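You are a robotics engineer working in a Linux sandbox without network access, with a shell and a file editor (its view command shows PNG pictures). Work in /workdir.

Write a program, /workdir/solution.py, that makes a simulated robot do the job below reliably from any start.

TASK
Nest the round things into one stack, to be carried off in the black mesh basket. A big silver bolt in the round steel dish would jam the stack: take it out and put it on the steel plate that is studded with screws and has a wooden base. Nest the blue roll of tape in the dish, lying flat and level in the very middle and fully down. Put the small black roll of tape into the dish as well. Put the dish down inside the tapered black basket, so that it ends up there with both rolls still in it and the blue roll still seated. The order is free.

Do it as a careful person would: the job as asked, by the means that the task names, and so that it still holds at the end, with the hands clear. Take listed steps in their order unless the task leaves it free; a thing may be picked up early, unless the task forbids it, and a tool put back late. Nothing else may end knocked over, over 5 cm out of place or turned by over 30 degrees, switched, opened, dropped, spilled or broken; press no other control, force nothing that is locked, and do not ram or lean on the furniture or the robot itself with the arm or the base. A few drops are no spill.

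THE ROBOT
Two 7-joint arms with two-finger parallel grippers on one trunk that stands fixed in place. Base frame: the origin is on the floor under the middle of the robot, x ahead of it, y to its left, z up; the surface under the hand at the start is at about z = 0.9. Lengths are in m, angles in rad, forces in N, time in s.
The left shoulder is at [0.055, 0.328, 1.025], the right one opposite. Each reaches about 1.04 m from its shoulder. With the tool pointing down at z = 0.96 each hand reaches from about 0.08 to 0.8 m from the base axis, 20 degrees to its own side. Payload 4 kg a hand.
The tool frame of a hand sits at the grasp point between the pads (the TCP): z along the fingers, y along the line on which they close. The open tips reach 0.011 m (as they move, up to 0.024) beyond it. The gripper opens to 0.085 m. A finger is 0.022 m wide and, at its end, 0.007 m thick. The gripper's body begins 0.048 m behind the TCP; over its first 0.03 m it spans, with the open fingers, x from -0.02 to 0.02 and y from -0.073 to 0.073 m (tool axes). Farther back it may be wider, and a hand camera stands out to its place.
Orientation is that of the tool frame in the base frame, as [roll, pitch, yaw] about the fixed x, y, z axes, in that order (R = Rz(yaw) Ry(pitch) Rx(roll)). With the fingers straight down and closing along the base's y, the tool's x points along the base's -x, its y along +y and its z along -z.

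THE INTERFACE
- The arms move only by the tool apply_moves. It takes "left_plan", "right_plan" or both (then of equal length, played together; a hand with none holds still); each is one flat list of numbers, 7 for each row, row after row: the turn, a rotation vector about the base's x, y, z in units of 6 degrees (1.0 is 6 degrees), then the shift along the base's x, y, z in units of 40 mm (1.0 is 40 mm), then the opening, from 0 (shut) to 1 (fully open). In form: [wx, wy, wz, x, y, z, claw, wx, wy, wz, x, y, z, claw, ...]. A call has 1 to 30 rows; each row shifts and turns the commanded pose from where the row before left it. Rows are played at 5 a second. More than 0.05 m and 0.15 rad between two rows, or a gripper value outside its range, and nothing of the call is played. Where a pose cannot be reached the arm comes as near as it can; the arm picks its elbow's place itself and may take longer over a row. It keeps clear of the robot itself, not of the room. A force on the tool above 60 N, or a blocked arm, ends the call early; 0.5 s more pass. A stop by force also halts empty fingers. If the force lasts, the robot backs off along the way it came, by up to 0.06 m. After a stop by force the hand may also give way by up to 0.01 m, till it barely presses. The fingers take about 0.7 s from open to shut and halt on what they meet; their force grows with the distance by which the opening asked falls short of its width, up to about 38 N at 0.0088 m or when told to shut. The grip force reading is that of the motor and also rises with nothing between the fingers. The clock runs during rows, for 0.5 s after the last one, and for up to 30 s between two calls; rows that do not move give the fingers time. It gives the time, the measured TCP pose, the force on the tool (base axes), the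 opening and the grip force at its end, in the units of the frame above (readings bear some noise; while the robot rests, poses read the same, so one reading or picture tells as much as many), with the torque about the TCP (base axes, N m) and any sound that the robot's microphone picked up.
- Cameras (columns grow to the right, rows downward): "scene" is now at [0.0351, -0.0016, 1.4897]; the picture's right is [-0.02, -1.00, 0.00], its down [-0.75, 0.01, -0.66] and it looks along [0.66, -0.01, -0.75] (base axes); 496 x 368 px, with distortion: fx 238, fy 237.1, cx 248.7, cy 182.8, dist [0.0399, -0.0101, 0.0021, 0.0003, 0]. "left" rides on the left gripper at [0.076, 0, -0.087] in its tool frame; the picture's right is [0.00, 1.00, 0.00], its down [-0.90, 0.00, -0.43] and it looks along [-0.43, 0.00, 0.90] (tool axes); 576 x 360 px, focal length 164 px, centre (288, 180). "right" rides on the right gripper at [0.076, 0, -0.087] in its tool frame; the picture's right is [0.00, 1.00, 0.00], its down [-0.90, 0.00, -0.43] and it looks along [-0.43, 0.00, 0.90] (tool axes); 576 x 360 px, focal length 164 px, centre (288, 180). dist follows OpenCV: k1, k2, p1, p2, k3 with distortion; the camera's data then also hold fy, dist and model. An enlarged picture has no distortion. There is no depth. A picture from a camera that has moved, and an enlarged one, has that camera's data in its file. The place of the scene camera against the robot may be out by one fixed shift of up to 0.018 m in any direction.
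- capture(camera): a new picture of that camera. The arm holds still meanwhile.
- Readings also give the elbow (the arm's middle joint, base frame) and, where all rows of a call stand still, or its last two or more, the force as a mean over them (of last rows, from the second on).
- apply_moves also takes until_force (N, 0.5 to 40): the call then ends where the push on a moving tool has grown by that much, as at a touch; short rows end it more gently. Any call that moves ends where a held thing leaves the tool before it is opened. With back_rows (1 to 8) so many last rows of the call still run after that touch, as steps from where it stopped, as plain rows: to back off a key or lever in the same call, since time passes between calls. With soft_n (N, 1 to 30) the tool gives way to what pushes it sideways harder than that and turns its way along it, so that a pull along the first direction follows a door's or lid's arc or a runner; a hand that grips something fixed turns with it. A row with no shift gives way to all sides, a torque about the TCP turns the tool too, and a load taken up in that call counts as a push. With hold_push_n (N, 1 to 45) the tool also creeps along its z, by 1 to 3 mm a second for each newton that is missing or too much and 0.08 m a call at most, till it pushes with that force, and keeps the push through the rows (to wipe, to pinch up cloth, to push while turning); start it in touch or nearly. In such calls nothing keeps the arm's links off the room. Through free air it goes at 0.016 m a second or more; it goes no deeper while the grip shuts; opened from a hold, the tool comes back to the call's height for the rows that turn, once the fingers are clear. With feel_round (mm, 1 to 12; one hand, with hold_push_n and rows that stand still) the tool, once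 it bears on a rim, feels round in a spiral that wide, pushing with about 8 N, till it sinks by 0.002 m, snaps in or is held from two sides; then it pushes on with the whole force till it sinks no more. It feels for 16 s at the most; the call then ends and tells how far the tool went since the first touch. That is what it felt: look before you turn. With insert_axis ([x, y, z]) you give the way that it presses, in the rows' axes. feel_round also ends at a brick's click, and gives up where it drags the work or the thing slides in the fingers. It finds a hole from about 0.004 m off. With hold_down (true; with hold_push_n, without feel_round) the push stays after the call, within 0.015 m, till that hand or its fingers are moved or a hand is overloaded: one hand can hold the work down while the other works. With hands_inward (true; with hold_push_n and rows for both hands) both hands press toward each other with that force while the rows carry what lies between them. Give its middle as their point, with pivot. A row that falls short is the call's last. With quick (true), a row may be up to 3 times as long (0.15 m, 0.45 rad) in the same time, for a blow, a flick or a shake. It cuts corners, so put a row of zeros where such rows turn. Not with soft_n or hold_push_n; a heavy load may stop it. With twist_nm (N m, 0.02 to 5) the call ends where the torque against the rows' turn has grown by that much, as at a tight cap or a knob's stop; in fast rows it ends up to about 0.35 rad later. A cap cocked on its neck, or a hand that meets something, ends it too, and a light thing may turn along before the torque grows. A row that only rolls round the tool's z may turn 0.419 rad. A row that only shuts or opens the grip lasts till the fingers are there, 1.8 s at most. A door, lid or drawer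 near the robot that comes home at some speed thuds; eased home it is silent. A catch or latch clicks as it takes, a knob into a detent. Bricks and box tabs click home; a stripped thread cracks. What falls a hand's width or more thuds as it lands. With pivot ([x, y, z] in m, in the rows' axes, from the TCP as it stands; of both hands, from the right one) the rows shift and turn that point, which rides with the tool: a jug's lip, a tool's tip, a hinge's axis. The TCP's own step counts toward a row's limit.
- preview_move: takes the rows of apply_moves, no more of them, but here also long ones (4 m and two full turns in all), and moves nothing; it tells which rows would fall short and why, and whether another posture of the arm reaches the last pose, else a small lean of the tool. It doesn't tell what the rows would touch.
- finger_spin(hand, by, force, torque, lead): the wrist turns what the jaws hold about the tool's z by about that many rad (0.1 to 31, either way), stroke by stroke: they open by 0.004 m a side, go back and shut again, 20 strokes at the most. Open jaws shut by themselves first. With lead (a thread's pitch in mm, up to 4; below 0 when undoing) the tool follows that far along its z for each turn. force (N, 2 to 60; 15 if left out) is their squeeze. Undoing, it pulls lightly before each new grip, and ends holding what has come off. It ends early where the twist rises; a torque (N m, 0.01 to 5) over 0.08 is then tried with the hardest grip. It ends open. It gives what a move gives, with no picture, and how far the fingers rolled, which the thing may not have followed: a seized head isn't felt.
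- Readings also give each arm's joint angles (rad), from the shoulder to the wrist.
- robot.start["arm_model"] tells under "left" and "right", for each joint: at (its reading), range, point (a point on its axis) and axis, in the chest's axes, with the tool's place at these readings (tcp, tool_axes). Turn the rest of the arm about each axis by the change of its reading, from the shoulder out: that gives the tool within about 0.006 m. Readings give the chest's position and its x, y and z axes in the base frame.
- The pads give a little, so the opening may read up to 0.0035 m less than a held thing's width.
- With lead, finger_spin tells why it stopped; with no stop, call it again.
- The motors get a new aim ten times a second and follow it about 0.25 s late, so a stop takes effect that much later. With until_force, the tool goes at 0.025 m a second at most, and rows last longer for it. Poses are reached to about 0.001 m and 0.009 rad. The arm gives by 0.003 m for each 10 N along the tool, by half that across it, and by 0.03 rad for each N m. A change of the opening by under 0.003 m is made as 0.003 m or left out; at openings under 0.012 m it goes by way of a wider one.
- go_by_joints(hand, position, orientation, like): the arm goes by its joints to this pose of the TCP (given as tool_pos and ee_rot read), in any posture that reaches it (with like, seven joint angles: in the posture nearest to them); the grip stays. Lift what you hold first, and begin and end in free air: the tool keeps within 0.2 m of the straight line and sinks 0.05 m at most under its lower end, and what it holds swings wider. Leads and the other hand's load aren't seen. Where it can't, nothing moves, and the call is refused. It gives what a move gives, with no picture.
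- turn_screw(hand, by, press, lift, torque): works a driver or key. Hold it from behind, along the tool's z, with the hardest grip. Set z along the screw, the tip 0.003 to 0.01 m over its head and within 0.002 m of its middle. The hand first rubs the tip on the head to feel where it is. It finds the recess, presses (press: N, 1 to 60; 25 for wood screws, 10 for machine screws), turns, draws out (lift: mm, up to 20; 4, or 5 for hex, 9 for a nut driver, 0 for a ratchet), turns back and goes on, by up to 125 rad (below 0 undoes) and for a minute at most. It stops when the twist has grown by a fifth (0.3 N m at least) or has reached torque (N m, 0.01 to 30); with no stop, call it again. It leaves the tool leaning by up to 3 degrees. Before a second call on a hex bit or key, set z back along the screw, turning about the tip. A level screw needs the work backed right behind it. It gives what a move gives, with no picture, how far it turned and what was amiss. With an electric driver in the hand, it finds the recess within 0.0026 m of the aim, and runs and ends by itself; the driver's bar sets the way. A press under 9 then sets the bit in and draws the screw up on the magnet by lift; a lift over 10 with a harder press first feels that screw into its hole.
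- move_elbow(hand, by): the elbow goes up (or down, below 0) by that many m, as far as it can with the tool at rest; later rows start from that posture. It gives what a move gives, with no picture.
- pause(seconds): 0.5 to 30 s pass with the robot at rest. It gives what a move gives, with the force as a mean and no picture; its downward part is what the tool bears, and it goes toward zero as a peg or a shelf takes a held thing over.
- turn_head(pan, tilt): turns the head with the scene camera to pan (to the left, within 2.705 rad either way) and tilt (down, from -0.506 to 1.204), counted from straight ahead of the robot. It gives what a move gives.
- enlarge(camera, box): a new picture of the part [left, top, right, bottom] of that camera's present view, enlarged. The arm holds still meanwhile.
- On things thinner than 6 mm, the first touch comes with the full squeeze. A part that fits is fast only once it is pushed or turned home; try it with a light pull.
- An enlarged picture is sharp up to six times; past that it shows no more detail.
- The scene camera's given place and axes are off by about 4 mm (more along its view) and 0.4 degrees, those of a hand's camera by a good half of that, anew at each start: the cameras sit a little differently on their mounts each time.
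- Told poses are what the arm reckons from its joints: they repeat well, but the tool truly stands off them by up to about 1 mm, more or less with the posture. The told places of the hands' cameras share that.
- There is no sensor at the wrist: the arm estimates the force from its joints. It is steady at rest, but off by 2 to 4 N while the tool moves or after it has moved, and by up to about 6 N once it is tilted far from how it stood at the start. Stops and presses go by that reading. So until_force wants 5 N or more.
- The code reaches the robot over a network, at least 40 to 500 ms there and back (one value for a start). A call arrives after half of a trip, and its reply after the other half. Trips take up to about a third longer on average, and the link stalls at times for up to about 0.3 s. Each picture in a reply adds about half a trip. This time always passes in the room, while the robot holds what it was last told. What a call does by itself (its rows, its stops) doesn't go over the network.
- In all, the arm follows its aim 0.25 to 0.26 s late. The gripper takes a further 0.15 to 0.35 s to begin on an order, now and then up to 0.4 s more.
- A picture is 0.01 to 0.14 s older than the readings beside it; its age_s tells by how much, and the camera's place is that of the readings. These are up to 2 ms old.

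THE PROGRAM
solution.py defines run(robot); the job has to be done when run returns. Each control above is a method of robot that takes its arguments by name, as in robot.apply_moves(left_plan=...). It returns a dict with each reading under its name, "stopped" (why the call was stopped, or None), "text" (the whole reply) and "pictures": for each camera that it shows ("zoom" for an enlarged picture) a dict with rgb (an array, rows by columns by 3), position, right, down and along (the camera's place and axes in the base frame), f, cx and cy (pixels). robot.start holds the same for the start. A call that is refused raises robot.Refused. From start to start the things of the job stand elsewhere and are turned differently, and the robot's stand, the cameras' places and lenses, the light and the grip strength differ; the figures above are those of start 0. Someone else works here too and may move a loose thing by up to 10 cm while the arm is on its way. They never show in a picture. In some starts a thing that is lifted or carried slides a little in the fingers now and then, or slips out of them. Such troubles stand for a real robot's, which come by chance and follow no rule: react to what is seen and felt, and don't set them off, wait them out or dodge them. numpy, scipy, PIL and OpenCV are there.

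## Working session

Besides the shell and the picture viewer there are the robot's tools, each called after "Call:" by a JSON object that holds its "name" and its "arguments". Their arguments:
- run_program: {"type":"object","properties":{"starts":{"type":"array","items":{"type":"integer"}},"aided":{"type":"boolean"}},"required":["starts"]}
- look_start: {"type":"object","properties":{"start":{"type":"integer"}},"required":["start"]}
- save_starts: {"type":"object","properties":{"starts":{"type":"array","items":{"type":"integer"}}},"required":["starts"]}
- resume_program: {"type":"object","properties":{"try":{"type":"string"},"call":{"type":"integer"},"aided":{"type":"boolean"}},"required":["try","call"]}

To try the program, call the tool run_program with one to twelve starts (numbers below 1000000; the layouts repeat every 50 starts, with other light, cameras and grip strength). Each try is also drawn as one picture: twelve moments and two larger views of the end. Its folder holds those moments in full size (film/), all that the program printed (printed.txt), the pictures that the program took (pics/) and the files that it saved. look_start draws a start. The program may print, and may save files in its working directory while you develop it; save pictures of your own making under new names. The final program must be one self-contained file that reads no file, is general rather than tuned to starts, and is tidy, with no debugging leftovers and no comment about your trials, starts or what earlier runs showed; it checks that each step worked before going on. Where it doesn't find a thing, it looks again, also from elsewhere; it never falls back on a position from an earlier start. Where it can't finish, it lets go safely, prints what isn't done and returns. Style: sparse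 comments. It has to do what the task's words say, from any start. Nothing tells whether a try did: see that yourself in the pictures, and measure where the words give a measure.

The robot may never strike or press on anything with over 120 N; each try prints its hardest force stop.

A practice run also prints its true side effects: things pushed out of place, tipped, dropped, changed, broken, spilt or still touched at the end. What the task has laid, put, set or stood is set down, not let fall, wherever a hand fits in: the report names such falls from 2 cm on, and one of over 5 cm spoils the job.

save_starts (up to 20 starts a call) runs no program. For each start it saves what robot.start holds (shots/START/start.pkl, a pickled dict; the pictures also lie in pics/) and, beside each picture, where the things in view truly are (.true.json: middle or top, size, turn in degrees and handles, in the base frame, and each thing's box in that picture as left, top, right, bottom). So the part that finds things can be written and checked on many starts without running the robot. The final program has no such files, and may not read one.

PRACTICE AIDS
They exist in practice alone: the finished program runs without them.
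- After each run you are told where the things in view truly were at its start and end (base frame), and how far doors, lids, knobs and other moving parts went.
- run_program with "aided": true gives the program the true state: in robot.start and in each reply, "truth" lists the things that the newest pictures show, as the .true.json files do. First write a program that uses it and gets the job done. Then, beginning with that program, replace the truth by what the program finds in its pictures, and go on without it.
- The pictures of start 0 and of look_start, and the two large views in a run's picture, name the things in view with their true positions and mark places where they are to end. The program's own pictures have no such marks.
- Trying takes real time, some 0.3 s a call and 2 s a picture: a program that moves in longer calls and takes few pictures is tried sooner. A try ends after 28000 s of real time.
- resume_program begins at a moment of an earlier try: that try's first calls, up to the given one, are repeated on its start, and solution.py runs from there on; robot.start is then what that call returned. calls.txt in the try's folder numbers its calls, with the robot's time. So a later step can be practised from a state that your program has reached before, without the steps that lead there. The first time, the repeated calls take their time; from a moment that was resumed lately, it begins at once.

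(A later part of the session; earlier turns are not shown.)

```bash
cd /workdir; cat src/a_base.py src/b_plan.py
```

```text
"""Bolt onto the test plate, dish into the basket, then both rolls into the dish."""
from collections import namedtuple
from itertools import product

import cv2
import numpy as np
from scipy.spatial.transform import Rotation

TABLE = 0.9
UP = np.array([0.0, 0.0, 1.0])
EMPTY, FULL_OPEN = 0.0012, 0.085
FINGER_WIDTH = 0.022
FOREARM = 0.045
WRIST_TO_TCP = 0.3095
EASY_STRETCH, MAX_STRETCH = 0.7, 0.722

Round = namedtuple("Round", "radius bore height")
SHAPES = {
    "blue": Round(0.055, 0.038, 0.025),
    "black": Round(0.031, 0.0175, 0.019),
    "dish": Round(0.075, 0.063, 0.042),
}
BOLT_WIDTH, BOLT_LENGTH, THREAD_PITCH = 0.01, 0.058, 0.0015
DISH_FLOOR = 0.014
DISH_FLARE = np.radians(18)
BASKET_FOOT, BASKET_MOUTH, BASKET_TOP = 0.104, 0.126, TABLE + 0.29
BASKET_FLOOR = TABLE + 0.004
PLATE, PLATE_BASE, PLATE_TOP = np.array([0.19, 0.1]), np.array([0.22, 0.13]), TABLE + 0.03
NAMES = {"bolt": "bolt", "plate": "steel plate", "dish": "dish", "basket": "basket",
         "blue": "blue roll", "black": "black roll"}


class Trouble(Exception):
    """A step did not work; it may be tried again."""


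# ---------------------------------------------------------------- geometry

def unit(v):
    v = np.asarray(v, float)
    return v / np.linalg.norm(v)


def heading(angle):
    return np.array([np.cos(angle), np.sin(angle), 0.0])


def bearing(v):
    return np.arctan2(v[1], v[0])


def at_height(p, z):
    return np.array([p[0], p[1], z])


def apart(a, b):
    return np.hypot(a[0] - b[0], a[1] - b[1])


def beyond(points, centre, lane, size):
    """How far points lie outside a level rectangle, along and across its lane."""
    return abs((points - centre) @ np.column_stack([lane, np.cross(UP, lane)])) - size / 2


def turn(vector):
    return Rotation.from_rotvec(vector).as_matrix()


def turn_between(a, b):
    return Rotation.from_matrix(b @ np.swapaxes(a, -1, -2)).as_rotvec()


def near_pose(a, b, distance, angle):
    return np.linalg.norm(a[0] - b[0]) < distance and np.linalg.norm(turn_between(a[1], b[1])) < angle


def tool_axes(azimuth, tilt=0.0, spin=0.0):
    """Fingers down, swung out by tilt toward azimuth; with no spin the camera is on top."""
    out = heading(azimuth)
    side = np.cross(out, UP)
    return turn(side * tilt) @ np.column_stack([out, side, -UP]) @ turn(UP * spin)


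def circle(centre, radius, count):
    a = np.arange(count) * 2 * np.pi / count
    return np.asarray(centre) + radius * np.column_stack([np.cos(a), np.sin(a), 0 * a])


def grid(*axes):
    return np.stack(np.meshgrid(*axes, indexing="ij"), -1).reshape(-1, len(axes))


def tip_reach(opening):
    """How far the finger tips stand beyond the TCP."""
    return np.sqrt(0.0575 ** 2 - (opening / 2 - 0.0055) ** 2) - 0.033


# ---------------------------------------------------------------- arm model and clearance

def hand_balls(opening):
    """The hand as balls (x, y, z, radius) in the tool frame: fingers, and the rest."""
    half, tip, part = opening / 2, tip_reach(opening), opening / FULL_OPEN
    pivot = np.array([half + 0.024, tip - 0.047])
    knuckle = np.array([0.054 + 0.006 * part, -0.06 - 0.022 * part])
    fingers = [(0.0, half + 0.006, tip - 0.018, 0.01), (0.0, half + 0.008, tip - 0.036, 0.012)]
    body = [(0.0, 0.02, -0.07, 0.022), (-0.045, 0.014, -0.087, 0.011), (-0.045, 0.014, -0.108, 0.011),
            (0.055, 0.032, -0.148, 0.015)]
    for x in (-1, 1):
        fingers.append((0.007 * x, half + 0.0035, tip - 0.004, 0.004))
        body += [(0.007 * x, *pivot, 0.008), (0.011 * x, *knuckle, 0.008),
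                 (0.01 * x, *(pivot + knuckle) / 2, 0.008)]
    middle = [(0.08, 0.0, -0.094, 0.021), (0.06, 0.0, -0.148, 0.018), (0.0, 0.0, -0.27, 0.05),
              (0.0, 0.0, -WRIST_TO_TCP, 0.058)]
    middle += [(0.0, 0.0, -z, 0.039) for z in (0.115, 0.145, 0.175, 0.205, 0.235)]
    mirror = [1, -1, 1, 1]
    fingers, body = np.array(fingers), np.array(body)
    return np.vstack([fingers, fingers * mirror]), np.vstack([body, body * mirror, middle])


def loaded(opening, load=None):
    return np.vstack(hand_balls(opening) + (() if load is None else (load,)))


def load_balls(name, foot, position, axes):
    """A round thing that stands level at foot, as balls in the frame of a tool pose."""
    shape = SHAPES[name]
    top = circle(foot + UP * (shape.height - 0.004), shape.radius - 0.004, 20)
    if name == "dish":
        bottom = circle(foot + UP * (DISH_FLOOR + 0.001), shape.bore - 0.002, 20)
    else:
        bottom = circle(foot + UP * 0.004, shape.radius - 0.004, 20)
    points = (np.vstack([top, bottom]) - position) @ axes
    return np.column_stack([points, np.full(len(points), 0.004)])


def place_balls(balls, position, axes):
    return position[..., None, :] + balls[:, :3] @ np.swapaxes(axes, -1, -2)


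def basket_gap(points, radii, basket):
    r = np.hypot(points[..., 0] - basket[0], points[..., 1] - basket[1]) - BASKET_FOOT
    z = points[..., 2] - TABLE
    dr, dz = BASKET_MOUTH - BASKET_FOOT, BASKET_TOP - TABLE
    s = np.clip((r * dr + z * dz) / (dr * dr + dz * dz), 0, 1)
    return (np.hypot(r - s * dr, z - s * dz) - radii).min(-1) - 0.003


def trunk_gap(points, radii):
    return (np.hypot(points[..., 0], np.maximum(abs(points[..., 1]) - 0.05, 0)) - 0.09 - radii).min(-1)


# A rectangle, grown all round by the radius.
Block = namedtuple("Block", "centre lane size radius top")


def low_gap(points, radii, blocks, floor=TABLE):
    """Clearance from the table and from the low things on it."""
    gap = points[..., 2] - floor
    for centre, lane, size, radius, top in blocks:
        r = np.linalg.norm(np.maximum(beyond(points, centre, lane, size), 0), axis=-1) - radius
        gap = np.minimum(gap, np.hypot(np.maximum(r, 0), np.maximum(points[..., 2] - top, 0)))
    return (gap - radii).min(-1)


class Chain:
    """Kinematics of one arm, for many joint vectors at once."""

    def __init__(self, start, side):
        model = start["arm_model"][side]
        chest, origin = np.array(start["chest axes"]).T, np.array(start["chest position"])
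        self.zero = np.array(model["at"])
        self.low, self.high = np.array(model["range"]).T
        self.points = np.array(model["point"]) @ chest.T + origin
        self.axes = np.array([unit(chest @ a) for a in model["axis"]])
        self.cross = np.array([np.cross(np.eye(3), a) for a in self.axes])
        self.tcp = chest @ model["tcp"] + origin
        self.tool = Rotation.from_matrix(chest @ np.array(model["tool_axes"]).T).as_matrix()
        self.shoulder = self.points[1]

    def forward(self, q):
        rot, shift = np.broadcast_to(np.eye(3), (len(q), 3, 3)), 0.0
        points, axes = [], []
        for point, axis, k, d in zip(self.points, self.axes, self.cross, (q - self.zero).T[..., None, None]):
            points.append(rot @ point + shift)
            axes.append(rot @ axis)
            rot = rot @ (np.eye(3) + np.sin(d) * k + (1 - np.cos(d)) * (k @ k))
            shift = points[-1] - rot @ point
        return rot @ self.tcp + shift, rot @ self.tool, np.stack(points, 1), np.stack(axes, 1)

    def follow(self, q, position, axes, rounds=2):
        """Least joint motion to the given poses, which is how the arm itself moves."""
        for _ in range(rounds):
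            tcp, tool, points, spins = self.forward(q)
            error = np.hstack([position - tcp, turn_between(tool, axes)])
            jt = np.concatenate([np.cross(spins, tcp[:, None] - points), spins], 2)
            gram = np.swapaxes(jt, 1, 2) @ jt + 2e-5 * np.eye(6)
            step = (jt @ np.linalg.solve(gram, error[..., None]))[..., 0]
            q = q + step * (0.4 / np.maximum(0.4, abs(step).max(1)))[:, None]
        return q

    def stretch(self, position, axes):
        return np.linalg.norm(position - WRIST_TO_TCP * axes[..., 2] - self.shoulder, axis=-1)

    def wrist_bend(self, position, axes):
        """The angle between forearm and tool with the elbow up."""
        line = position - WRIST_TO_TCP * axes[..., 2] - self.shoulder
        length = np.linalg.norm(line, axis=-1)
        upper, fore = np.linalg.norm(self.points[[3, 5]] - self.points[[1, 3]], axis=1)
        at_wrist = np.arccos(np.clip((length ** 2 + fore ** 2 - upper ** 2) / (2 * length * fore), -1, 1))
        return np.arcsin(line[..., 2] / length) - at_wrist - np.arcsin(np.clip(axes[..., 2, 2], -1, 1))

    def rehearse(self, q, routes, basket, balls):
        """Plays routes (equally long lists of poses) in the model.

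        Gives the clearance on each leg of each route (-1 where the arm can't follow) and the last joints.
        """
        q = np.tile(q, (len(routes), 1))
        gaps = []
        start, start_axes = self.forward(q)[:2]
        shares = np.array([0.15, 0.3, 0.45, 0.6, 0.8, 1.0])[:, None]
        radii = np.r_[balls[:, 3], [FOREARM] * 5, 0.065]
        for leg in zip(*routes):
            goal, goal_axes = np.array([p for p, _ in leg]), np.array([a for _, a in leg])
            swing = turn_between(start_axes, goal_axes)
            steps = 2 + int(max(np.linalg.norm(goal - start, axis=1).mean() / 0.02, abs(swing).max() / 0.15))
            gap = np.ones(len(routes))
            for s in np.arange(1, steps + 1) / steps:
                position, axes = start + s * (goal - start), turn(s * swing) @ start_axes
                before, q = q, self.follow(q, position, axes)
                tcp, _, joints, _ = self.forward(q)
                forearm = joints[:, None, 5] + shares * (joints[:, None, 3] - joints[:, None, 5])
                points = np.concatenate([place_balls(balls, position, axes), forearm], 1)
                gap = np.min([gap, basket_gap(points, radii, basket), trunk_gap(points, radii)], 0)
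                stuck = ((q < self.low + 0.06) | (q > self.high - 0.06)).any(1)
                stuck |= (np.linalg.norm(tcp - position, axis=1) > 0.003) | (abs(q - before).max(1) > 0.6)
                stuck |= self.stretch(position, axes) > MAX_STRETCH + 0.008
                gap[stuck | (forearm[:, :, 2].min(1) < TABLE + 0.12)] = -1
            gaps.append(gap)
            start, start_axes = goal, goal_axes
        return np.array(gaps).T, q


# ---------------------------------------------------------------- planning

Grasp = namedtuple("Grasp", "position axes opening width rise cost")


# offset: from the roll's middle along the closing line; depth: of the finger's lowest corner.
Pinch = namedtuple("Pinch", "offset opening width depth cost")
FETCHING = {
    "blue": [Pinch(side * 0.046, 0.044, 0.02, 0.019, 0.0) for side in (-1, 1)],
    "black": [Pinch(0.0, FULL_OPEN, 0.062, 0.015, 0.0),
              *(Pinch(side * 0.0228, 0.03, 0.0165, 0.0105, 0.8) for side in (-1, 1))],
}
NESTING = {
    "blue": [Pinch(side * 0.046, 0.038, 0.02, 0.015, 0.0) for side in (-1, 1)],
    "black": [Pinch(0.0, FULL_OPEN, 0.062, 0.0095, 0.0)],
}


def roll_grasps(name, foot, pinches, tilts):
    """Pinches across the whole roll or on its wall, the tool swung out about the closing line."""
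    for azimuth in np.radians(np.arange(-120, 121, 4)):
        for tilt in tilts:
            axes = tool_axes(azimuth, tilt)
            for offset, opening, width, depth, cost in pinches:
                behind = depth * np.tan(tilt)
                ahead = min(depth / np.tan(max(tilt, 0.01)), FINGER_WIDTH * np.cos(tilt))
                corner = foot + axes[:, 1] * offset + UP * (SHAPES[name].height - depth)
                corner += heading(azimuth) * (behind - ahead) * (0.5 if offset or tilt < 0.4 else 0.25)
                position = corner + axes[:, 0] * FINGER_WIDTH / 2 - axes[:, 2] * tip_reach(width)
                yield Grasp(position, axes, opening, width, depth + 0.012, cost + tilt)


def nudges(foot, goal, axes):
    """Where finger tips in the blue roll's hole end when they have pushed it from foot to goal."""
    way, opening = unit(goal - foot), 0.024
    corners = grid([-FINGER_WIDTH / 2, FINGER_WIDTH / 2], [-opening / 2 - 0.007, opening / 2 + 0.007])
    for grasp in roll_grasps("blue", goal, [Pinch(0.0, opening, opening, 0.011, 0.0)], np.radians(np.arange(3, 22, 3))):
        across = grasp.axes[:, 1]
        ahead = corners @ [np.cross(UP, across) @ way, across @ way]
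        stroke = min(np.sqrt(SHAPES["blue"].bore ** 2 - (corners ** 2).sum(1) + ahead ** 2) - ahead)
        yield grasp._replace(position=grasp.position + way * (stroke - 0.0037),
                             cost=grasp.cost + np.linalg.norm(turn_between(axes, grasp.axes)))


def dish_grasps(foot):
    """Pinches on the rim with the pads along the flared wall."""
    shape = SHAPES["dish"]
    for azimuth in np.radians(np.arange(0, 360, 7.5)):
        rim = foot - heading(azimuth) * (shape.radius - 0.0025) + UP * shape.height
        for spin in (-np.pi / 2, np.pi / 2):
            square = tool_axes(azimuth, DISH_FLARE, spin)
            for pitch in (0.0, -0.2, 0.2):
                axes = square @ turn([0, pitch, 0])
                depth = 0.021 - FINGER_WIDTH / 2 * abs(np.sin(pitch))
                position = rim + square[:, 2] * depth - axes[:, 2] * tip_reach(0.005)
                yield Grasp(position, axes, 0.028, 0.005, 0.032, 2 * abs(pitch))


def bolt_grasps(foot, direction):
    """Pinches across the middle of the shank or, for a bolt that lies close by something, from end to end."""
    pinches = [(0.0, 0.0, 0.03, BOLT_WIDTH, 0.0), (0.0, 0.0, 0.018, BOLT_WIDTH, 0.6)]
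    pinches += [(np.pi / 2, aside, FULL_OPEN, BOLT_LENGTH, 1 + 60 * abs(aside))
                for aside in (0, -0.005, 0.005, -0.009, 0.009)]
    leans = [(0.0, 0.0), *product(np.radians(np.arange(0, 360, 15)), np.radians([4, 8, 12, 16, 20, 25, 30, 36]))]
    for (yaw, aside, opening, width, cost), flip, (azimuth, tilt) in product(pinches, (0, np.pi), leans):
        axes = tool_axes(azimuth, tilt, azimuth - bearing(direction) - yaw - flip)
        slant = abs(axes[2, 1])
        if slant < 0.3 and slant * width < 0.004:
            rise = 0.0022 + FINGER_WIDTH / 2 * abs(axes[2, 0]) + (width / 2 + 0.011) * slant
            tip = foot + UP * rise + np.cross(UP, direction) * aside - heading(azimuth) * 0.004 * np.tan(tilt)
            yield Grasp(tip - axes[:, 2] * tip_reach(width), axes, opening, width, 0.035, cost + 2 * tilt + 3 * slant)


def finger_tips(grasp):
    middle = grasp.position + grasp.axes[:, 2] * tip_reach(grasp.opening)
    return middle + np.outer([-0.5, 0.5], grasp.axes[:, 1] * grasp.opening)


def shunning(grasp, bumps):
    """The grasp, dearer the more its fingers come down where they have met something before."""
    for tips in bumps:
        nearest = np.linalg.norm(finger_tips(grasp)[:, None, :2] - tips[:, :2], axis=2).min(1)
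        grasp = grasp._replace(cost=grasp.cost + np.exp(-nearest / 0.01).sum())
    return grasp


class Hold(namedtuple("Hold", "name grasp foot")):
    """A thing in the hand: the grasp that took it, and where it stood then."""

    def foot_at(self, position, axes):
        return position + axes @ self.grasp.axes.T @ (self.foot - self.grasp.position)

    def standing(self, spot, angle, cost=0.0):
        """The hand's pose once the thing stands at spot, turned by angle."""
        swing = turn(UP * angle)
        return self.grasp._replace(position=spot + swing @ (self.grasp.position - self.foot),
                                   axes=swing @ self.grasp.axes, opening=self.grasp.width, cost=cost)


def within_reach(chain, position, axes):
    """The pose with the tool swung outward as far as the arm's length asks for."""
    side = np.cross(heading(bearing(position - chain.shoulder)), UP)
    options = turn(side * np.radians(np.arange(0, 61, 3))[:, None]) @ axes
    return position, options[np.argmin(np.maximum(chain.stretch(position, options), EASY_STRETCH))]


def approach(chain, grasp, basket):
    """The poses that lead to a grasp or a set-down: a stand-off to look from, one just above, and itself."""
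    position, axes = grasp.position, grasp.axes
    over = position + UP * grasp.rise
    away = heading(bearing(position - 0.12 * axes[:, 2] - basket)) * (0.02 if apart(position, basket) < 0.27 else 0.0)
    return [within_reach(chain, over - axes[:, 2] * 0.04 + UP * 0.02 + away, axes), (over, axes), (position, axes)]


def detours(chain, start, goal, basket, count):
    """Triples of via poses between two poses, the plainest first."""
    rng = np.random.default_rng(count)
    swing = turn_between(start[1], goal[1])
    low, high = np.maximum(sorted([start[0][2], goal[0][2]]), TABLE + 0.12)
    yield [(at_height(start[0] + s * (goal[0] - start[0]), high), turn(swing * s) @ start[1]) for s in (0.3, 0.5, 0.7)]
    for i in range(1, count):
        scatter = rng.uniform(-1, 1, (3, 3)) * min(1, (i - 1) / 5)
        ends = []
        for (position, axes), noise in zip((start, goal), scatter):
            back = np.clip(position[0] - 0.45, 0, 0.12)
            clear = -axes[:, 2] + 0.25 * heading(bearing(position - 0.12 * axes[:, 2] - basket)) + 0.3 * noise
            position = position + back * clear
            ends.append((at_height(position, np.clip(position[2], TABLE + 0.13, high + 0.1)), axes))
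        weight = np.maximum([ends[0][0][0] - 0.4, ends[1][0][0] - 0.4], 0.02)
        hub = np.array([0.4, np.average([ends[0][0][1], ends[1][0][1]], weights=weight), 0.3 * low + 0.7 * high + 0.07])
        hub += scatter[2] * [0.12, 0.15, 0.06]
        plain = tool_axes(bearing(hub - chain.shoulder), np.radians(15))
        yield [ends[0], (hub, plain if i % 2 else turn(swing / 2) @ start[1]), ends[1]]


def best_route(chain, q, endings, costs, basket, balls, need, tries):
    """The best way from joints q through one of the endings (lists of poses): its index, poses and clearance."""
    start = tuple(v[0] for v in chain.forward(q[None])[:2])
    index, routes, prices = [], [], []
    for i, (ending, cost) in enumerate(zip(endings, costs)):
        for vias in detours(chain, start, ending[0], basket, tries):
            vias = [within_reach(chain, *via) for via in vias]
            corners = np.array([p for p, _ in [start] + vias + ending[:1]])
            index.append(i)
            routes.append(vias + ending)
            prices.append(cost + np.linalg.norm(np.diff(corners, axis=0), axis=1).sum())
    gaps, last = chain.rehearse(q, routes, basket, balls)
    gap = gaps.min(1)
    merit = 20 * np.minimum(gap, 0.04) + 20 * np.minimum(gaps[:, 1:3].min(1), 0.05) - prices - 0.1 * abs(last[:, 6])
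    merit[gap < need] = -np.inf
    best = int(np.argmax(merit))
    return (index[best], routes[best], gap[best]) if np.isfinite(merit[best]) else None


def rank_grasps(chain, grasps, basket, blocks, need):
    """The grasps that are in reach and leave room for the hand and forearm, as (price, grasp), best first."""
    rated = []
    for opening in {g.opening for g in grasps}:
        group = [g for g in grasps if g.opening == opening]
        position, axes = np.array([g.position for g in group]), np.array([g.axes for g in group])
        fingers, body = hand_balls(opening)
        tips, points = place_balls(fingers, position, axes), place_balls(body, position, axes)
        wrist = position - WRIST_TO_TCP * axes[:, :, 2]
        forearm = wrist[:, None] + np.array([[0.08], [0.16], [0.24]]) * (chain.shoulder + UP * 0.3 - wrist)[:, None]
        room = np.min([basket_gap(points, body[:, 3], basket), basket_gap(tips, fingers[:, 3], basket),
                       basket_gap(forearm, FOREARM, basket), trunk_gap(points, body[:, 3]),
                       low_gap(points, body[:, 3], blocks), low_gap(tips, fingers[:, 3], blocks, -np.inf)], 0)
        rise = np.array([g.rise for g in group])[:, None] * UP
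        room = np.minimum(room, basket_gap(points + rise[:, None], body[:, 3], basket))
        stretch = np.maximum(chain.stretch(position, axes), chain.stretch(position + rise, axes))
        offset = position - chain.shoulder
        skew = 1 - (offset[:, :2] * axes[:, :2, 2]).sum(1) / np.hypot(*offset[:, :2].T)
        twist = 1 - (offset[:, :2] * axes[:, :2, 0]).sum(1) / np.hypot(*offset[:, :2].T)
        price = np.array([g.cost for g in group]) - 30 * np.minimum(room, 0.03) + 0.5 * skew + 0.1 * twist
        price += 15 * np.maximum(stretch - EASY_STRETCH, 0)
        rated += [(p, g) for p, g, ok in zip(price, group, (room > need) & (stretch < MAX_STRETCH)) if ok]
    return sorted(rated, key=lambda item: item[0])


Plan = namedtuple("Plan", "grasp route price")


def plan_grasp(chain, q, grasps, basket, blocks, load=None, need=0.006):
    """The best of the grasps that the arm can get to from joints q."""
    rated = rank_grasps(chain, grasps, basket, blocks, need)
    best = None
    for batch, tries in ((rated[:12], 6), (rated[:24], 25), (rated[24::1 + len(rated) // 50], 12)):
        for opening in {g.opening for _, g in batch}:
            group = [(p, g) for p, g in batch if g.opening == opening]
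            found = best_route(chain, q, [approach(chain, g, basket) for _, g in group], [p for p, _ in group],
                               basket, loaded(opening, load), need, tries)
            if found:
                price, grasp = group[found[0]]
                plan = Plan(grasp, found[1], price - 30 * min(found[2], 0.03))
                best = plan if best is None or plan.price < best.price else best
        if best and best.price < rated[0][0] - 0.6:
            break
    return best


def basket_descent(chain, basket, balls, position, axes):
    """Poses from above the basket's mouth down to the given one, leaning as far as the reach needs."""
    out = heading(bearing(basket - chain.shoulder))
    side = np.cross(out, UP)
    changes = np.meshgrid(np.arange(-3, 4) * 0.004, np.arange(-2, 3) * 0.004,
                          np.radians(np.arange(0, 13, 2)), np.radians([-3, 0, 3]))
    ahead, aside, pitch, roll = np.reshape(changes, (4, -1, 1))
    shifts, swings = UP * 0.035 + ahead * out + aside * side, turn(pitch * side + roll * out)
    effort = (0.08 * np.hypot(ahead, aside) + 0.01 * np.hypot(pitch, roll))[:, 0]
    poses = [(position, axes)]
    while place_balls(balls, *poses[0])[:, 2].min() < BASKET_TOP + 0.03:
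        places, axes = poses[0][0] + shifts, swings @ poses[0][1]
        merit = np.minimum(basket_gap(place_balls(balls, places, axes), balls[:, 3], basket), 0.025) - effort
        merit -= 3 * np.maximum(chain.stretch(places, axes) - EASY_STRETCH, 0)
        merit -= 0.5 * np.maximum(chain.wrist_bend(places, axes) - 1.85, 0)
        best = np.argmax(merit)
        poses.insert(0, (places[best], axes[best]))
    return poses


def home_pose(chain):
    out = np.sign(chain.shoulder[1]) * np.radians(35)
    return at_height(chain.shoulder + heading(out) * 0.38, TABLE + 0.22), tool_axes(out)


def home_joints(chain):
    seed = np.array([[-np.radians(35), 0.2, 0.0, 1.5, 0.0, 1.4, 0.0]])
    return chain.follow(seed, *(v[None] for v in home_pose(chain)), 20)[0]
```

```bash
cd /workdir; cat src/c_cam.py
```

```text
# ---------------------------------------------------------------- pictures

VIEW_AXES = ("right", "down", "along")
HEAD_TILT = 0.87
# For each pan of the head: squares (x, y, half side) to search for the round things, and for the plate.
SCENE_VIEWS = [
    (0.0, ([(0.75, 0.24, 0.26), (0.75, -0.2, 0.26)], [(0.33, 0.13, 0.24)])),
    (0.0, ([(0.35, 0.22, 0.24), (0.35, -0.22, 0.24)], [(0.45, 0.0, 0.4)])),
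    (0.6, ([(0.7, 0.6, 0.3)], [(0.35, 0.5, 0.3)])),
    (-0.6, ([(0.7, -0.6, 0.3)], [(0.35, -0.5, 0.3)])),
]
SCOUTING = [np.array([x, y, TABLE]) for x, y in product((0.63, 0.86, 0.38), (0.1, 0.38, -0.2, -0.5))]
Sighting = namedtuple("Sighting", "foot facing quality")
# grain: the pitch of the first search; turns: the headings to try; least: the agreement that counts as found;
# faint: the same for a thing that is just where it should be, and may be largely hidden.
Look = namedtuple("Look", "radius height grain turns least faint")
LOOKS = {
    "bolt": Look(0.03, 0.02, 0.003, range(0, 180, 12), 0.45, 0.25),
    "plate": Look(0.11, 0.03, 0.008, range(0, 180, 8), 0.48, 0.29),
    "dish": Look(0.075, 0.042, 0.003, None, 0.23, 0.15),
    "basket": Look(0.13, 0.29, 0.005, None, 0.17, 0.08),
    "blue": Look(0.055, 0.025, 0.004, None, 0.33, 0.19),
    "black": Look(0.031, 0.019, 0.0025, None, 0.26, 0.16),
    "fingers": Look(0.048, 0.0, 0.0015, None, 0.3, 0.18),
}
# At the points, the channel should be higher on the side `high` than on the side `low`.
Cue = namedtuple("Cue", "channel points low high exact")


def project(camera, points):
    offset = np.asarray(points) - camera["position"]
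    depth = np.maximum(offset @ camera["along"], 1e-3)
    return np.stack([camera["cx"] + camera["f"] * (offset @ camera["right"]) / depth,
                     camera["cy"] + camera["f"] * (offset @ camera["down"]) / depth], -1)


def shifted(camera, shift):
    return dict(camera, position=camera["position"] + shift)


def seen_from(camera, position, axes):
    turned = {key: camera[key] @ axes for key in VIEW_AXES}
    return dict(camera, position=(camera["position"] - position) @ axes, **turned)


def outline(name, foot, margin):
    return np.vstack([circle(foot + UP * z, LOOKS[name].radius + margin, 12) for z in (0, LOOKS[name].height)])


def blurred(image, sigma):
    return cv2.GaussianBlur(image, (0, 0), max(sigma, 0.4))


def channel(picture, name, sigma):
    """Brightness, warmth of colour or fine texture, scaled so that a clear edge changes it by one or more."""
    rgb = picture["rgb"].astype(np.float32) + 10
    if name == "busy":
        light = np.log(blurred(rgb.mean(2), 0.6))
        busy = 3 * np.log(blurred(abs(light - blurred(light, 1.2)), 1.2) + 0.012)
        # Thin lines drop out, while a thread's broad band stays.
        disc = cv2.getStructuringElement(cv2.MORPH_ELLIPSE, (2 * round(2.4 * sigma) + 1,) * 2)
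        return blurred(cv2.morphologyEx(busy, cv2.MORPH_OPEN, disc), 0.7 * sigma)
    red, green, blue = np.moveaxis(blurred(rgb, sigma), 2, 0)
    return 6 * np.log(red + green + blue) if name == "light" else 7 * np.log(red / blue)


def edge(name, points, normals, exact=True):
    return [Cue(name, points, -normals, normals, exact)]


def ridge(name, points, normals):
    return [Cue(name, points, side * normals, 0 * normals, True) for side in (-1.5, 1.5)]


def finger_cues(count):
    """The edges of the fully open fingers, in the tool frame."""
    x, y, z = FINGER_WIDTH / 2, FULL_OPEN / 2, tip_reach(FULL_OPEN)
    lines = [("light", (x, y + 0.0015, z), (x, y + 0.0015, z - 0.036), (0, 1, 0)),
             ("light", (x, y + 0.007, z - 0.018), (x, y + 0.007, z - 0.036), (0, -1, 0)),
             ("warm", (x, y + 0.007, z), (x, y + 0.007, z - 0.01), (0, 1, 0)),
             ("warm", (x, y + 0.001, z), (x, y + 0.006, z), (1, 0, 0)),
             ("light", (x, y, z), (-x, y, z), (0, -1, 0)),
             ("light", (-x, y, z), (-x, y, z - 0.02), (0, -1, 0))]
    mirror = np.repeat([[1, 1, 1], [1, -1, 1]], count, 0)
    return [edge(name, np.tile(np.linspace(a, b, count), (2, 1)) * mirror, normal * mirror)[0]
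            for name, a, b, normal in lines]


def cues_for(name, eye, count):
    """What shows a thing that stands at the origin to a camera at eye."""
    out = circle(np.zeros(3), 1.0, count)

    def ring(radius, height):
        return radius * out + UP * np.reshape(height, (-1, 1))

    def silhouette(radius, height):
        return ring(radius, height * (out @ eye < radius))

    def sides(xs, y, z):
        normals = np.repeat([[0, 1.0, 0], [0, -1.0, 0]], len(xs), 0)
        return np.outer(np.tile(xs, 2), [1, 0, 0]) + y * normals + UP * z, normals

    if name == "fingers":
        return finger_cues(count // 6)
    if name == "blue":
        return edge("warm", ring(0.0411, 0.025), -out) + edge("warm", silhouette(0.055, 0.025), out, False)
    if name == "black":
        return (edge("light", ring(0.0208, 0.019), -out) + edge("warm", ring(0.0208, 0.019), -out)
                + edge("light", ring(0.0177, 0.019), out, False) + edge("warm", silhouette(0.031, 0.019), out, False))
    if name == "dish":
        return (ridge("light", ring(0.0741, 0.041), out) + edge("light", ring(0.0748, 0.041), -out)
                + edge("warm", ring(0.0748, 0.041), out, False) + edge("light", ring(0.063, DISH_FLOOR), -out, False))
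    if name == "basket":
        band = 0.014 * (out @ eye > 0.13)
        return (edge("light", ring(0.13, 0.287 - band), out) + edge("light", ring(0.124, 0.273 + band), -out)
                + edge("warm", silhouette(0.104, 0.018), out))
    if name == "plate":
        along, across = np.linspace(-0.45, 0.45, count // 3), [1, 0, 2]
        long = sides(along * PLATE[0], PLATE[1] / 2, PLATE_TOP - TABLE)
        short = sides(along * PLATE[1], PLATE[0] / 2, PLATE_TOP - TABLE)
        return edge("warm", *long) + edge("warm", short[0][:, across], short[1][:, across])
    shank, normals = sides(np.linspace(-0.023, 0.023, count // 3), 0.0055, 0.007)
    ends = np.array([[-1.0, 0, 0], [1, 0, 0]])
    return edge("busy", shank, -normals) * 2 + edge("busy", ends * 0.0255 + UP * 0.007, -ends)


def agreement(picture, images, cues, reach, feet, yaw):
    """How well the picture shows the cues, from -1 to 1, for each of the feet."""
    view = np.array([picture[key] for key in VIEW_AXES])
    centres = ((feet - picture["position"]) @ view.T).astype(np.float32).T[:, :, None]
    total = 0.0
    for cue in cues:
        values = []
        for side in (cue.low, cue.high):
            x, y, z = centres + (view @ turn(UP * yaw) @ (cue.points + reach * side).T).astype(np.float32)[:, None]
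            zoom = float(picture["f"]) / np.maximum(z, 1e-3)
            values.append(cv2.remap(images[cue.channel], x * zoom + float(picture["cx"] - 0.5),
                                    y * zoom + float(picture["cy"] - 0.5), cv2.INTER_LINEAR, borderValue=np.nan))
        rise = np.nan_to_num(values[1] - values[0])
        total = total + (rise / (abs(rise) + 1)).mean(1)
    return total / len(cues)


def lookup(picture, image, points):
    pixels = (project(picture, points) - 0.5).astype(np.float32)
    return cv2.remap(image, pixels, None, cv2.INTER_LINEAR)


def thread_share(picture, foot, yaw):
    """How much of the fine pattern along the bolt's shank has the pitch of its thread."""
    lines = grid([-0.002, -0.001, 0, 0.001, 0.002], np.arange(200) * 0.0002 - 0.02, [0.0105])[:, [1, 0, 2]]
    points = (foot + lines @ turn(UP * yaw).T).reshape(5, -1, 3)
    light = lookup(picture, picture["rgb"].astype(np.float32).mean(2), points)
    power = (abs(np.fft.rfft(light * np.hanning(200))) ** 2).sum(0)
    turns = np.fft.rfftfreq(200, 0.0002) * THREAD_PITCH
    return power[abs(turns - 1) < 0.1].sum() / (power[turns > 0.3].sum() + 1e-6)


def refine(name, picture, images, reaches, foot, yaw, ranged):
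    """Fits the thing's place on ever finer grids; where ranged, its size in the picture gives its height."""
    look = LOOKS[name]
    for level, stride, count in ((0, 0.5, 2), (1, 0.8, 3), (2, 0.8, 7), (2, 0.25, 3), (2, 0.07, 3)):
        eye = picture["position"] - foot
        cues = cues_for(name, eye, 72)
        near = stride * reaches[level] * np.arange(-count, count + 1)
        closer = (eye - UP * look.height) / look.radius
        feet = foot + grid(near, near, near if ranged else [0.0]) @ [[1, 0, 0], [0, 1, 0], closer]
        yaws = yaw + near / look.radius if look.turns else [0.0]
        fitted = [cue for cue in cues if cue.exact or level < 2]
        fits = np.array([agreement(picture, images[level], fitted, reaches[level], feet, yaw) for yaw in yaws])
        i, j = np.unravel_index(fits.argmax(), fits.shape)
        foot, yaw = feet[j], yaws[i]
    quality = agreement(picture, images[1], cues, reaches[1], foot[None], yaw)[0]
    if name == "bolt":
        quality = min(quality, thread_share(picture, foot, yaw))
    return Sighting(foot, heading(yaw) if look.turns else None, quality)


def find(name, picture, guess, span):
    """The thing within span of the guess, or None."""
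    look = LOOKS[name]
    distance = max((guess + UP * look.height - picture["position"]) @ picture["along"], 0.08)
    pixel = distance / picture["f"]
    close = np.linalg.norm(guess - picture["position"]) < 0.58
    ranged = not close if name == "basket" else close and not look.turns
    rough = name == "bolt" or (name in SHAPES and not close)
    reaches = np.geomspace(look.grain, look.grain if rough else min(1.2 * pixel, look.grain), 3)
    cues = cues_for(name, picture["position"] - guess, 24 if span > 0.1 else 48)
    keys = {cue.channel for cue in cues}
    images = [{key: channel(picture, key, 0.45 * reach / pixel) for key in keys} for reach in reaches]

    steps = np.arange(-span, span + 1e-6, look.grain)
    rises = steps[::2] if name == "fingers" else [0.0, 0.012, 0.024] if ranged and span < 0.1 else [0.0]
    feet = guess + grid(steps, steps, rises)
    yaws = np.radians(look.turns or [0])
    scores = np.hstack([[agreement(picture, images[0], cues, look.grain, part, yaw) for yaw in yaws]
                        for part in np.array_split(feet, 1 + len(feet) // 4000)])
    peaks, sightings = scores.max(0), []
    while len(sightings) < 4 and peaks.max() > max(0.5 * look.least, 0.7 * scores.max()):
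        best = peaks.argmax()
        peaks[np.linalg.norm(feet[:, :2] - feet[best, :2], axis=1) < 2.5 * look.grain] = -1
        sightings.append(refine(name, picture, images, reaches, feet[best], yaws[scores[:, best].argmax()], ranged))
    best = max((s for s in sightings if abs(s.foot[2] - guess[2]) < 0.055), key=lambda s: s.quality, default=None)
    expected = best and span < 0.1 and apart(best.foot, guess) < 0.015
    return best if best and best.quality > (look.faint if expected else look.least) else None


def free_spots(scene, name, foot):
    """Places on the table, and how much bare room each leaves round the thing that was taken up at foot."""
    look = LOOKS[name]
    pitch = 0.005
    xs, ys = np.arange(0.51, 1.0, pitch), np.arange(-0.6, 0.5, pitch)
    spots = grid(xs, ys, [TABLE])
    top = lookup(scene, np.log(blurred(scene["rgb"].astype(np.float32), 1.0) + 10), spots.reshape(len(xs), len(ys), 3))
    change = top - np.median(top[: len(xs) // 2, len(ys) // 2:], axis=(0, 1))
    bare = (np.ptp(change, axis=2) < 0.17) & (abs(change.mean(2)) < 0.35)
    if foot[2] < TABLE + 0.002:
        for height in np.linspace(0, look.height, 4):
            rays = spots + (scene["position"] - spots) * height / (scene["position"][2] - TABLE) - foot
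            bare |= np.hypot(*rays.T[:2]).reshape(bare.shape) < look.radius + 0.02
    room = cv2.distanceTransform(np.pad(bare, 1).astype(np.uint8), cv2.DIST_L2, 5)[1:-1, 1:-1].ravel()
    return spots, pitch * room - look.radius
```

```bash
cd /workdir; cat src/d_arm.py
```

```text
# ---------------------------------------------------------------- moving

class Link:
    """The robot and its newest readings."""

    def __init__(self, robot):
        self.robot = robot
        self.readings = robot.start

    def call(self, control, **arguments):
        try:
            reply = getattr(self.robot, control)(**arguments)
        except self.robot.Refused as error:
            raise Trouble(f"{control} was refused: {error}") from None
        if "left_tool_pos" in reply:
            self.readings = reply
        return reply

    def enlarge(self, name, pixels=None):
        """A picture without distortion from the named camera, enlarged on the given pixels."""
        size = np.array(self.robot.start["pictures"][name]["rgb"].shape[1::-1])
        pixels = np.clip([[0, 0], size] if pixels is None else pixels, 0, size)
        half = size / 2 * max(*np.ptp(pixels, axis=0) / size, 1 / 6)
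        middle = np.clip((pixels.min(0) + pixels.max(0)) / 2, half, size - half)
        box = np.round(np.r_[middle - half, middle + half]).astype(int).tolist()
        return self.call("enlarge", camera=name, box=box)["pictures"]["zoom"]


class Arm:
    def __init__(self, link, side):
        self.link, self.side = link, side
        self.chain = Chain(link.robot.start, side)
        self.opening = FULL_OPEN
        self.hold = None
        self.way_out = []
        self.pressed = None
        self.lens = seen_from(link.robot.start["pictures"][side], *self.pose)
        self.lens_error = np.zeros(3)

    def reading(self, name):
        return np.array(self.link.readings[f"{self.side}_{name}"])

    @property
    def pose(self):
        return self.reading("tool_pos"), Rotation.from_euler("xyz", self.reading("ee_rot")).as_matrix()

    @property
    def joints(self):
        return self.reading("joint angles")

    @property
    def gap(self):
        return float(np.clip(self.reading("opening"), 0, FULL_OPEN))

    @property
    def tip_height(self):
        position, axes = self.pose
        return position[2] + axes[2, 2] * tip_reach(self.gap) - abs(axes[2, 0]) * FINGER_WIDTH / 2

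    @property
    def load(self):
        if self.hold and self.hold.name in SHAPES:
            return load_balls(self.hold.name, self.hold.foot, *self.hold.grasp[:2])
        return None

    @property
    def balls(self):
        return loaded(self.gap, self.load)

    def grips(self):
        """Whether the fingers are shut on something about as wide as the thing that they went for."""
        width = self.hold.grasp.width
        return self.reading("finger_force") > 5 and max(EMPTY, 0.8 * width - 0.003) < self.gap < width + 0.011

    def play(self, rows, **options):
        """Gives why the rows were cut short, or None."""
        for i in range(0, len(rows), 30):
            plan = {self.side + "_plan": np.ravel(rows[i:i + 30]).tolist()}
            stopped = self.link.call("apply_moves", **plan, **options)["stopped"]
            if stopped:
                return stopped
        return None

    def row(self, swing=(0, 0, 0), shift=(0, 0, 0)):
        return np.r_[np.divide(swing, np.radians(6)), np.divide(shift, 0.04), self.opening / FULL_OPEN]

    def rows_through(self, poses, pace):
        (position, axes), rows = self.pose, []
        if self.pressed:
            # Rows count from the commanded pose, which a press has left beyond the real one.
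            rows.append(self.row(turn_between(self.pressed[1], axes), position - self.pressed[0]))
            self.pressed = None
        steps = []
        for goal, goal_axes in poses:
            swing, shift = turn_between(axes, goal_axes), goal - position
            count = int(max(np.linalg.norm(shift) / pace, np.linalg.norm(swing) / min(5 * pace, 0.14))) + 1
            steps += [np.array([swing, shift]) / count] * count
            position, axes = goal, goal_axes
        steps[:1] = [0.35 * steps[0], 0.65 * steps[0]]
        steps[-1:] = [0.65 * steps[-1], 0.35 * steps[-1]]
        return rows + [self.row(*step) for step in steps]

    def go(self, poses, pace=0.032, within=0.005):
        """Moves through free air and trims off what is left at the end."""
        for _ in range(2):
            stopped = self.play(self.rows_through(poses, pace) + [self.row()] * 2)
            if stopped:
                raise Trouble(f"the {self.side} arm was stopped: {stopped}")
            poses, pace = poses[-1:], 0.012
            left = np.linalg.norm(self.pose[0] - poses[0][0])
            if left < within:
                break
        if left > 0.006:
            raise Trouble(f"the {self.side} arm fell short of its aim")

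    def settle(self, pose):
        self.go([pose], 0.012, 0.0007)

    def feel(self, poses, force=12):
        """Moves slowly until a push is felt; gives how far above the last pose the hand ends."""
        stopped = self.play(self.rows_through(poses, 0.005) + [self.row()], until_force=force)
        if stopped and "as was asked" not in stopped:
            raise Trouble(f"the {self.side} arm was stopped: {stopped}")
        self.pressed = None if stopped else poses[-1]
        return self.pose[0][2] - poses[-1][0][2]

    def jaws(self, opening, steps=1):
        if opening != self.opening:
            start, rows = self.gap, []
            for part in np.linspace(start, opening, steps + 1)[1:]:
                self.opening = part
                rows.append(self.row())
            self.play(rows + [self.row()] * 2)

    def release(self, opening):
        self.jaws(opening, 2)
        self.hold = None

    def take_posture(self, joints):
        position, axes = (v[0] for v in self.chain.forward(joints[None])[:2])
        self.link.call("go_by_joints", hand=self.side, position=position.tolist(), like=joints.tolist(),
                       orientation=Rotation.from_matrix(axes).as_euler("xyz").tolist())

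    def calibrate(self):
        """Learns from the open fingers how the camera sits on its mount."""
        self.jaws(FULL_OPEN)
        picture = self.link.enlarge(self.side, project(self.lens, grid([-0.02, 0.02], [-0.055, 0.055], [-0.03, 0.02])))
        sighting = find("fingers", seen_from(picture, *self.pose), np.zeros(3), 0.012)
        if sighting:
            self.lens_error = sighting.foot

    def look(self, points):
        position, axes = self.pose
        picture = self.link.enlarge(self.side, project(self.lens, (points - position) @ axes + self.lens_error))
        return shifted(picture, -axes @ self.lens_error)
```

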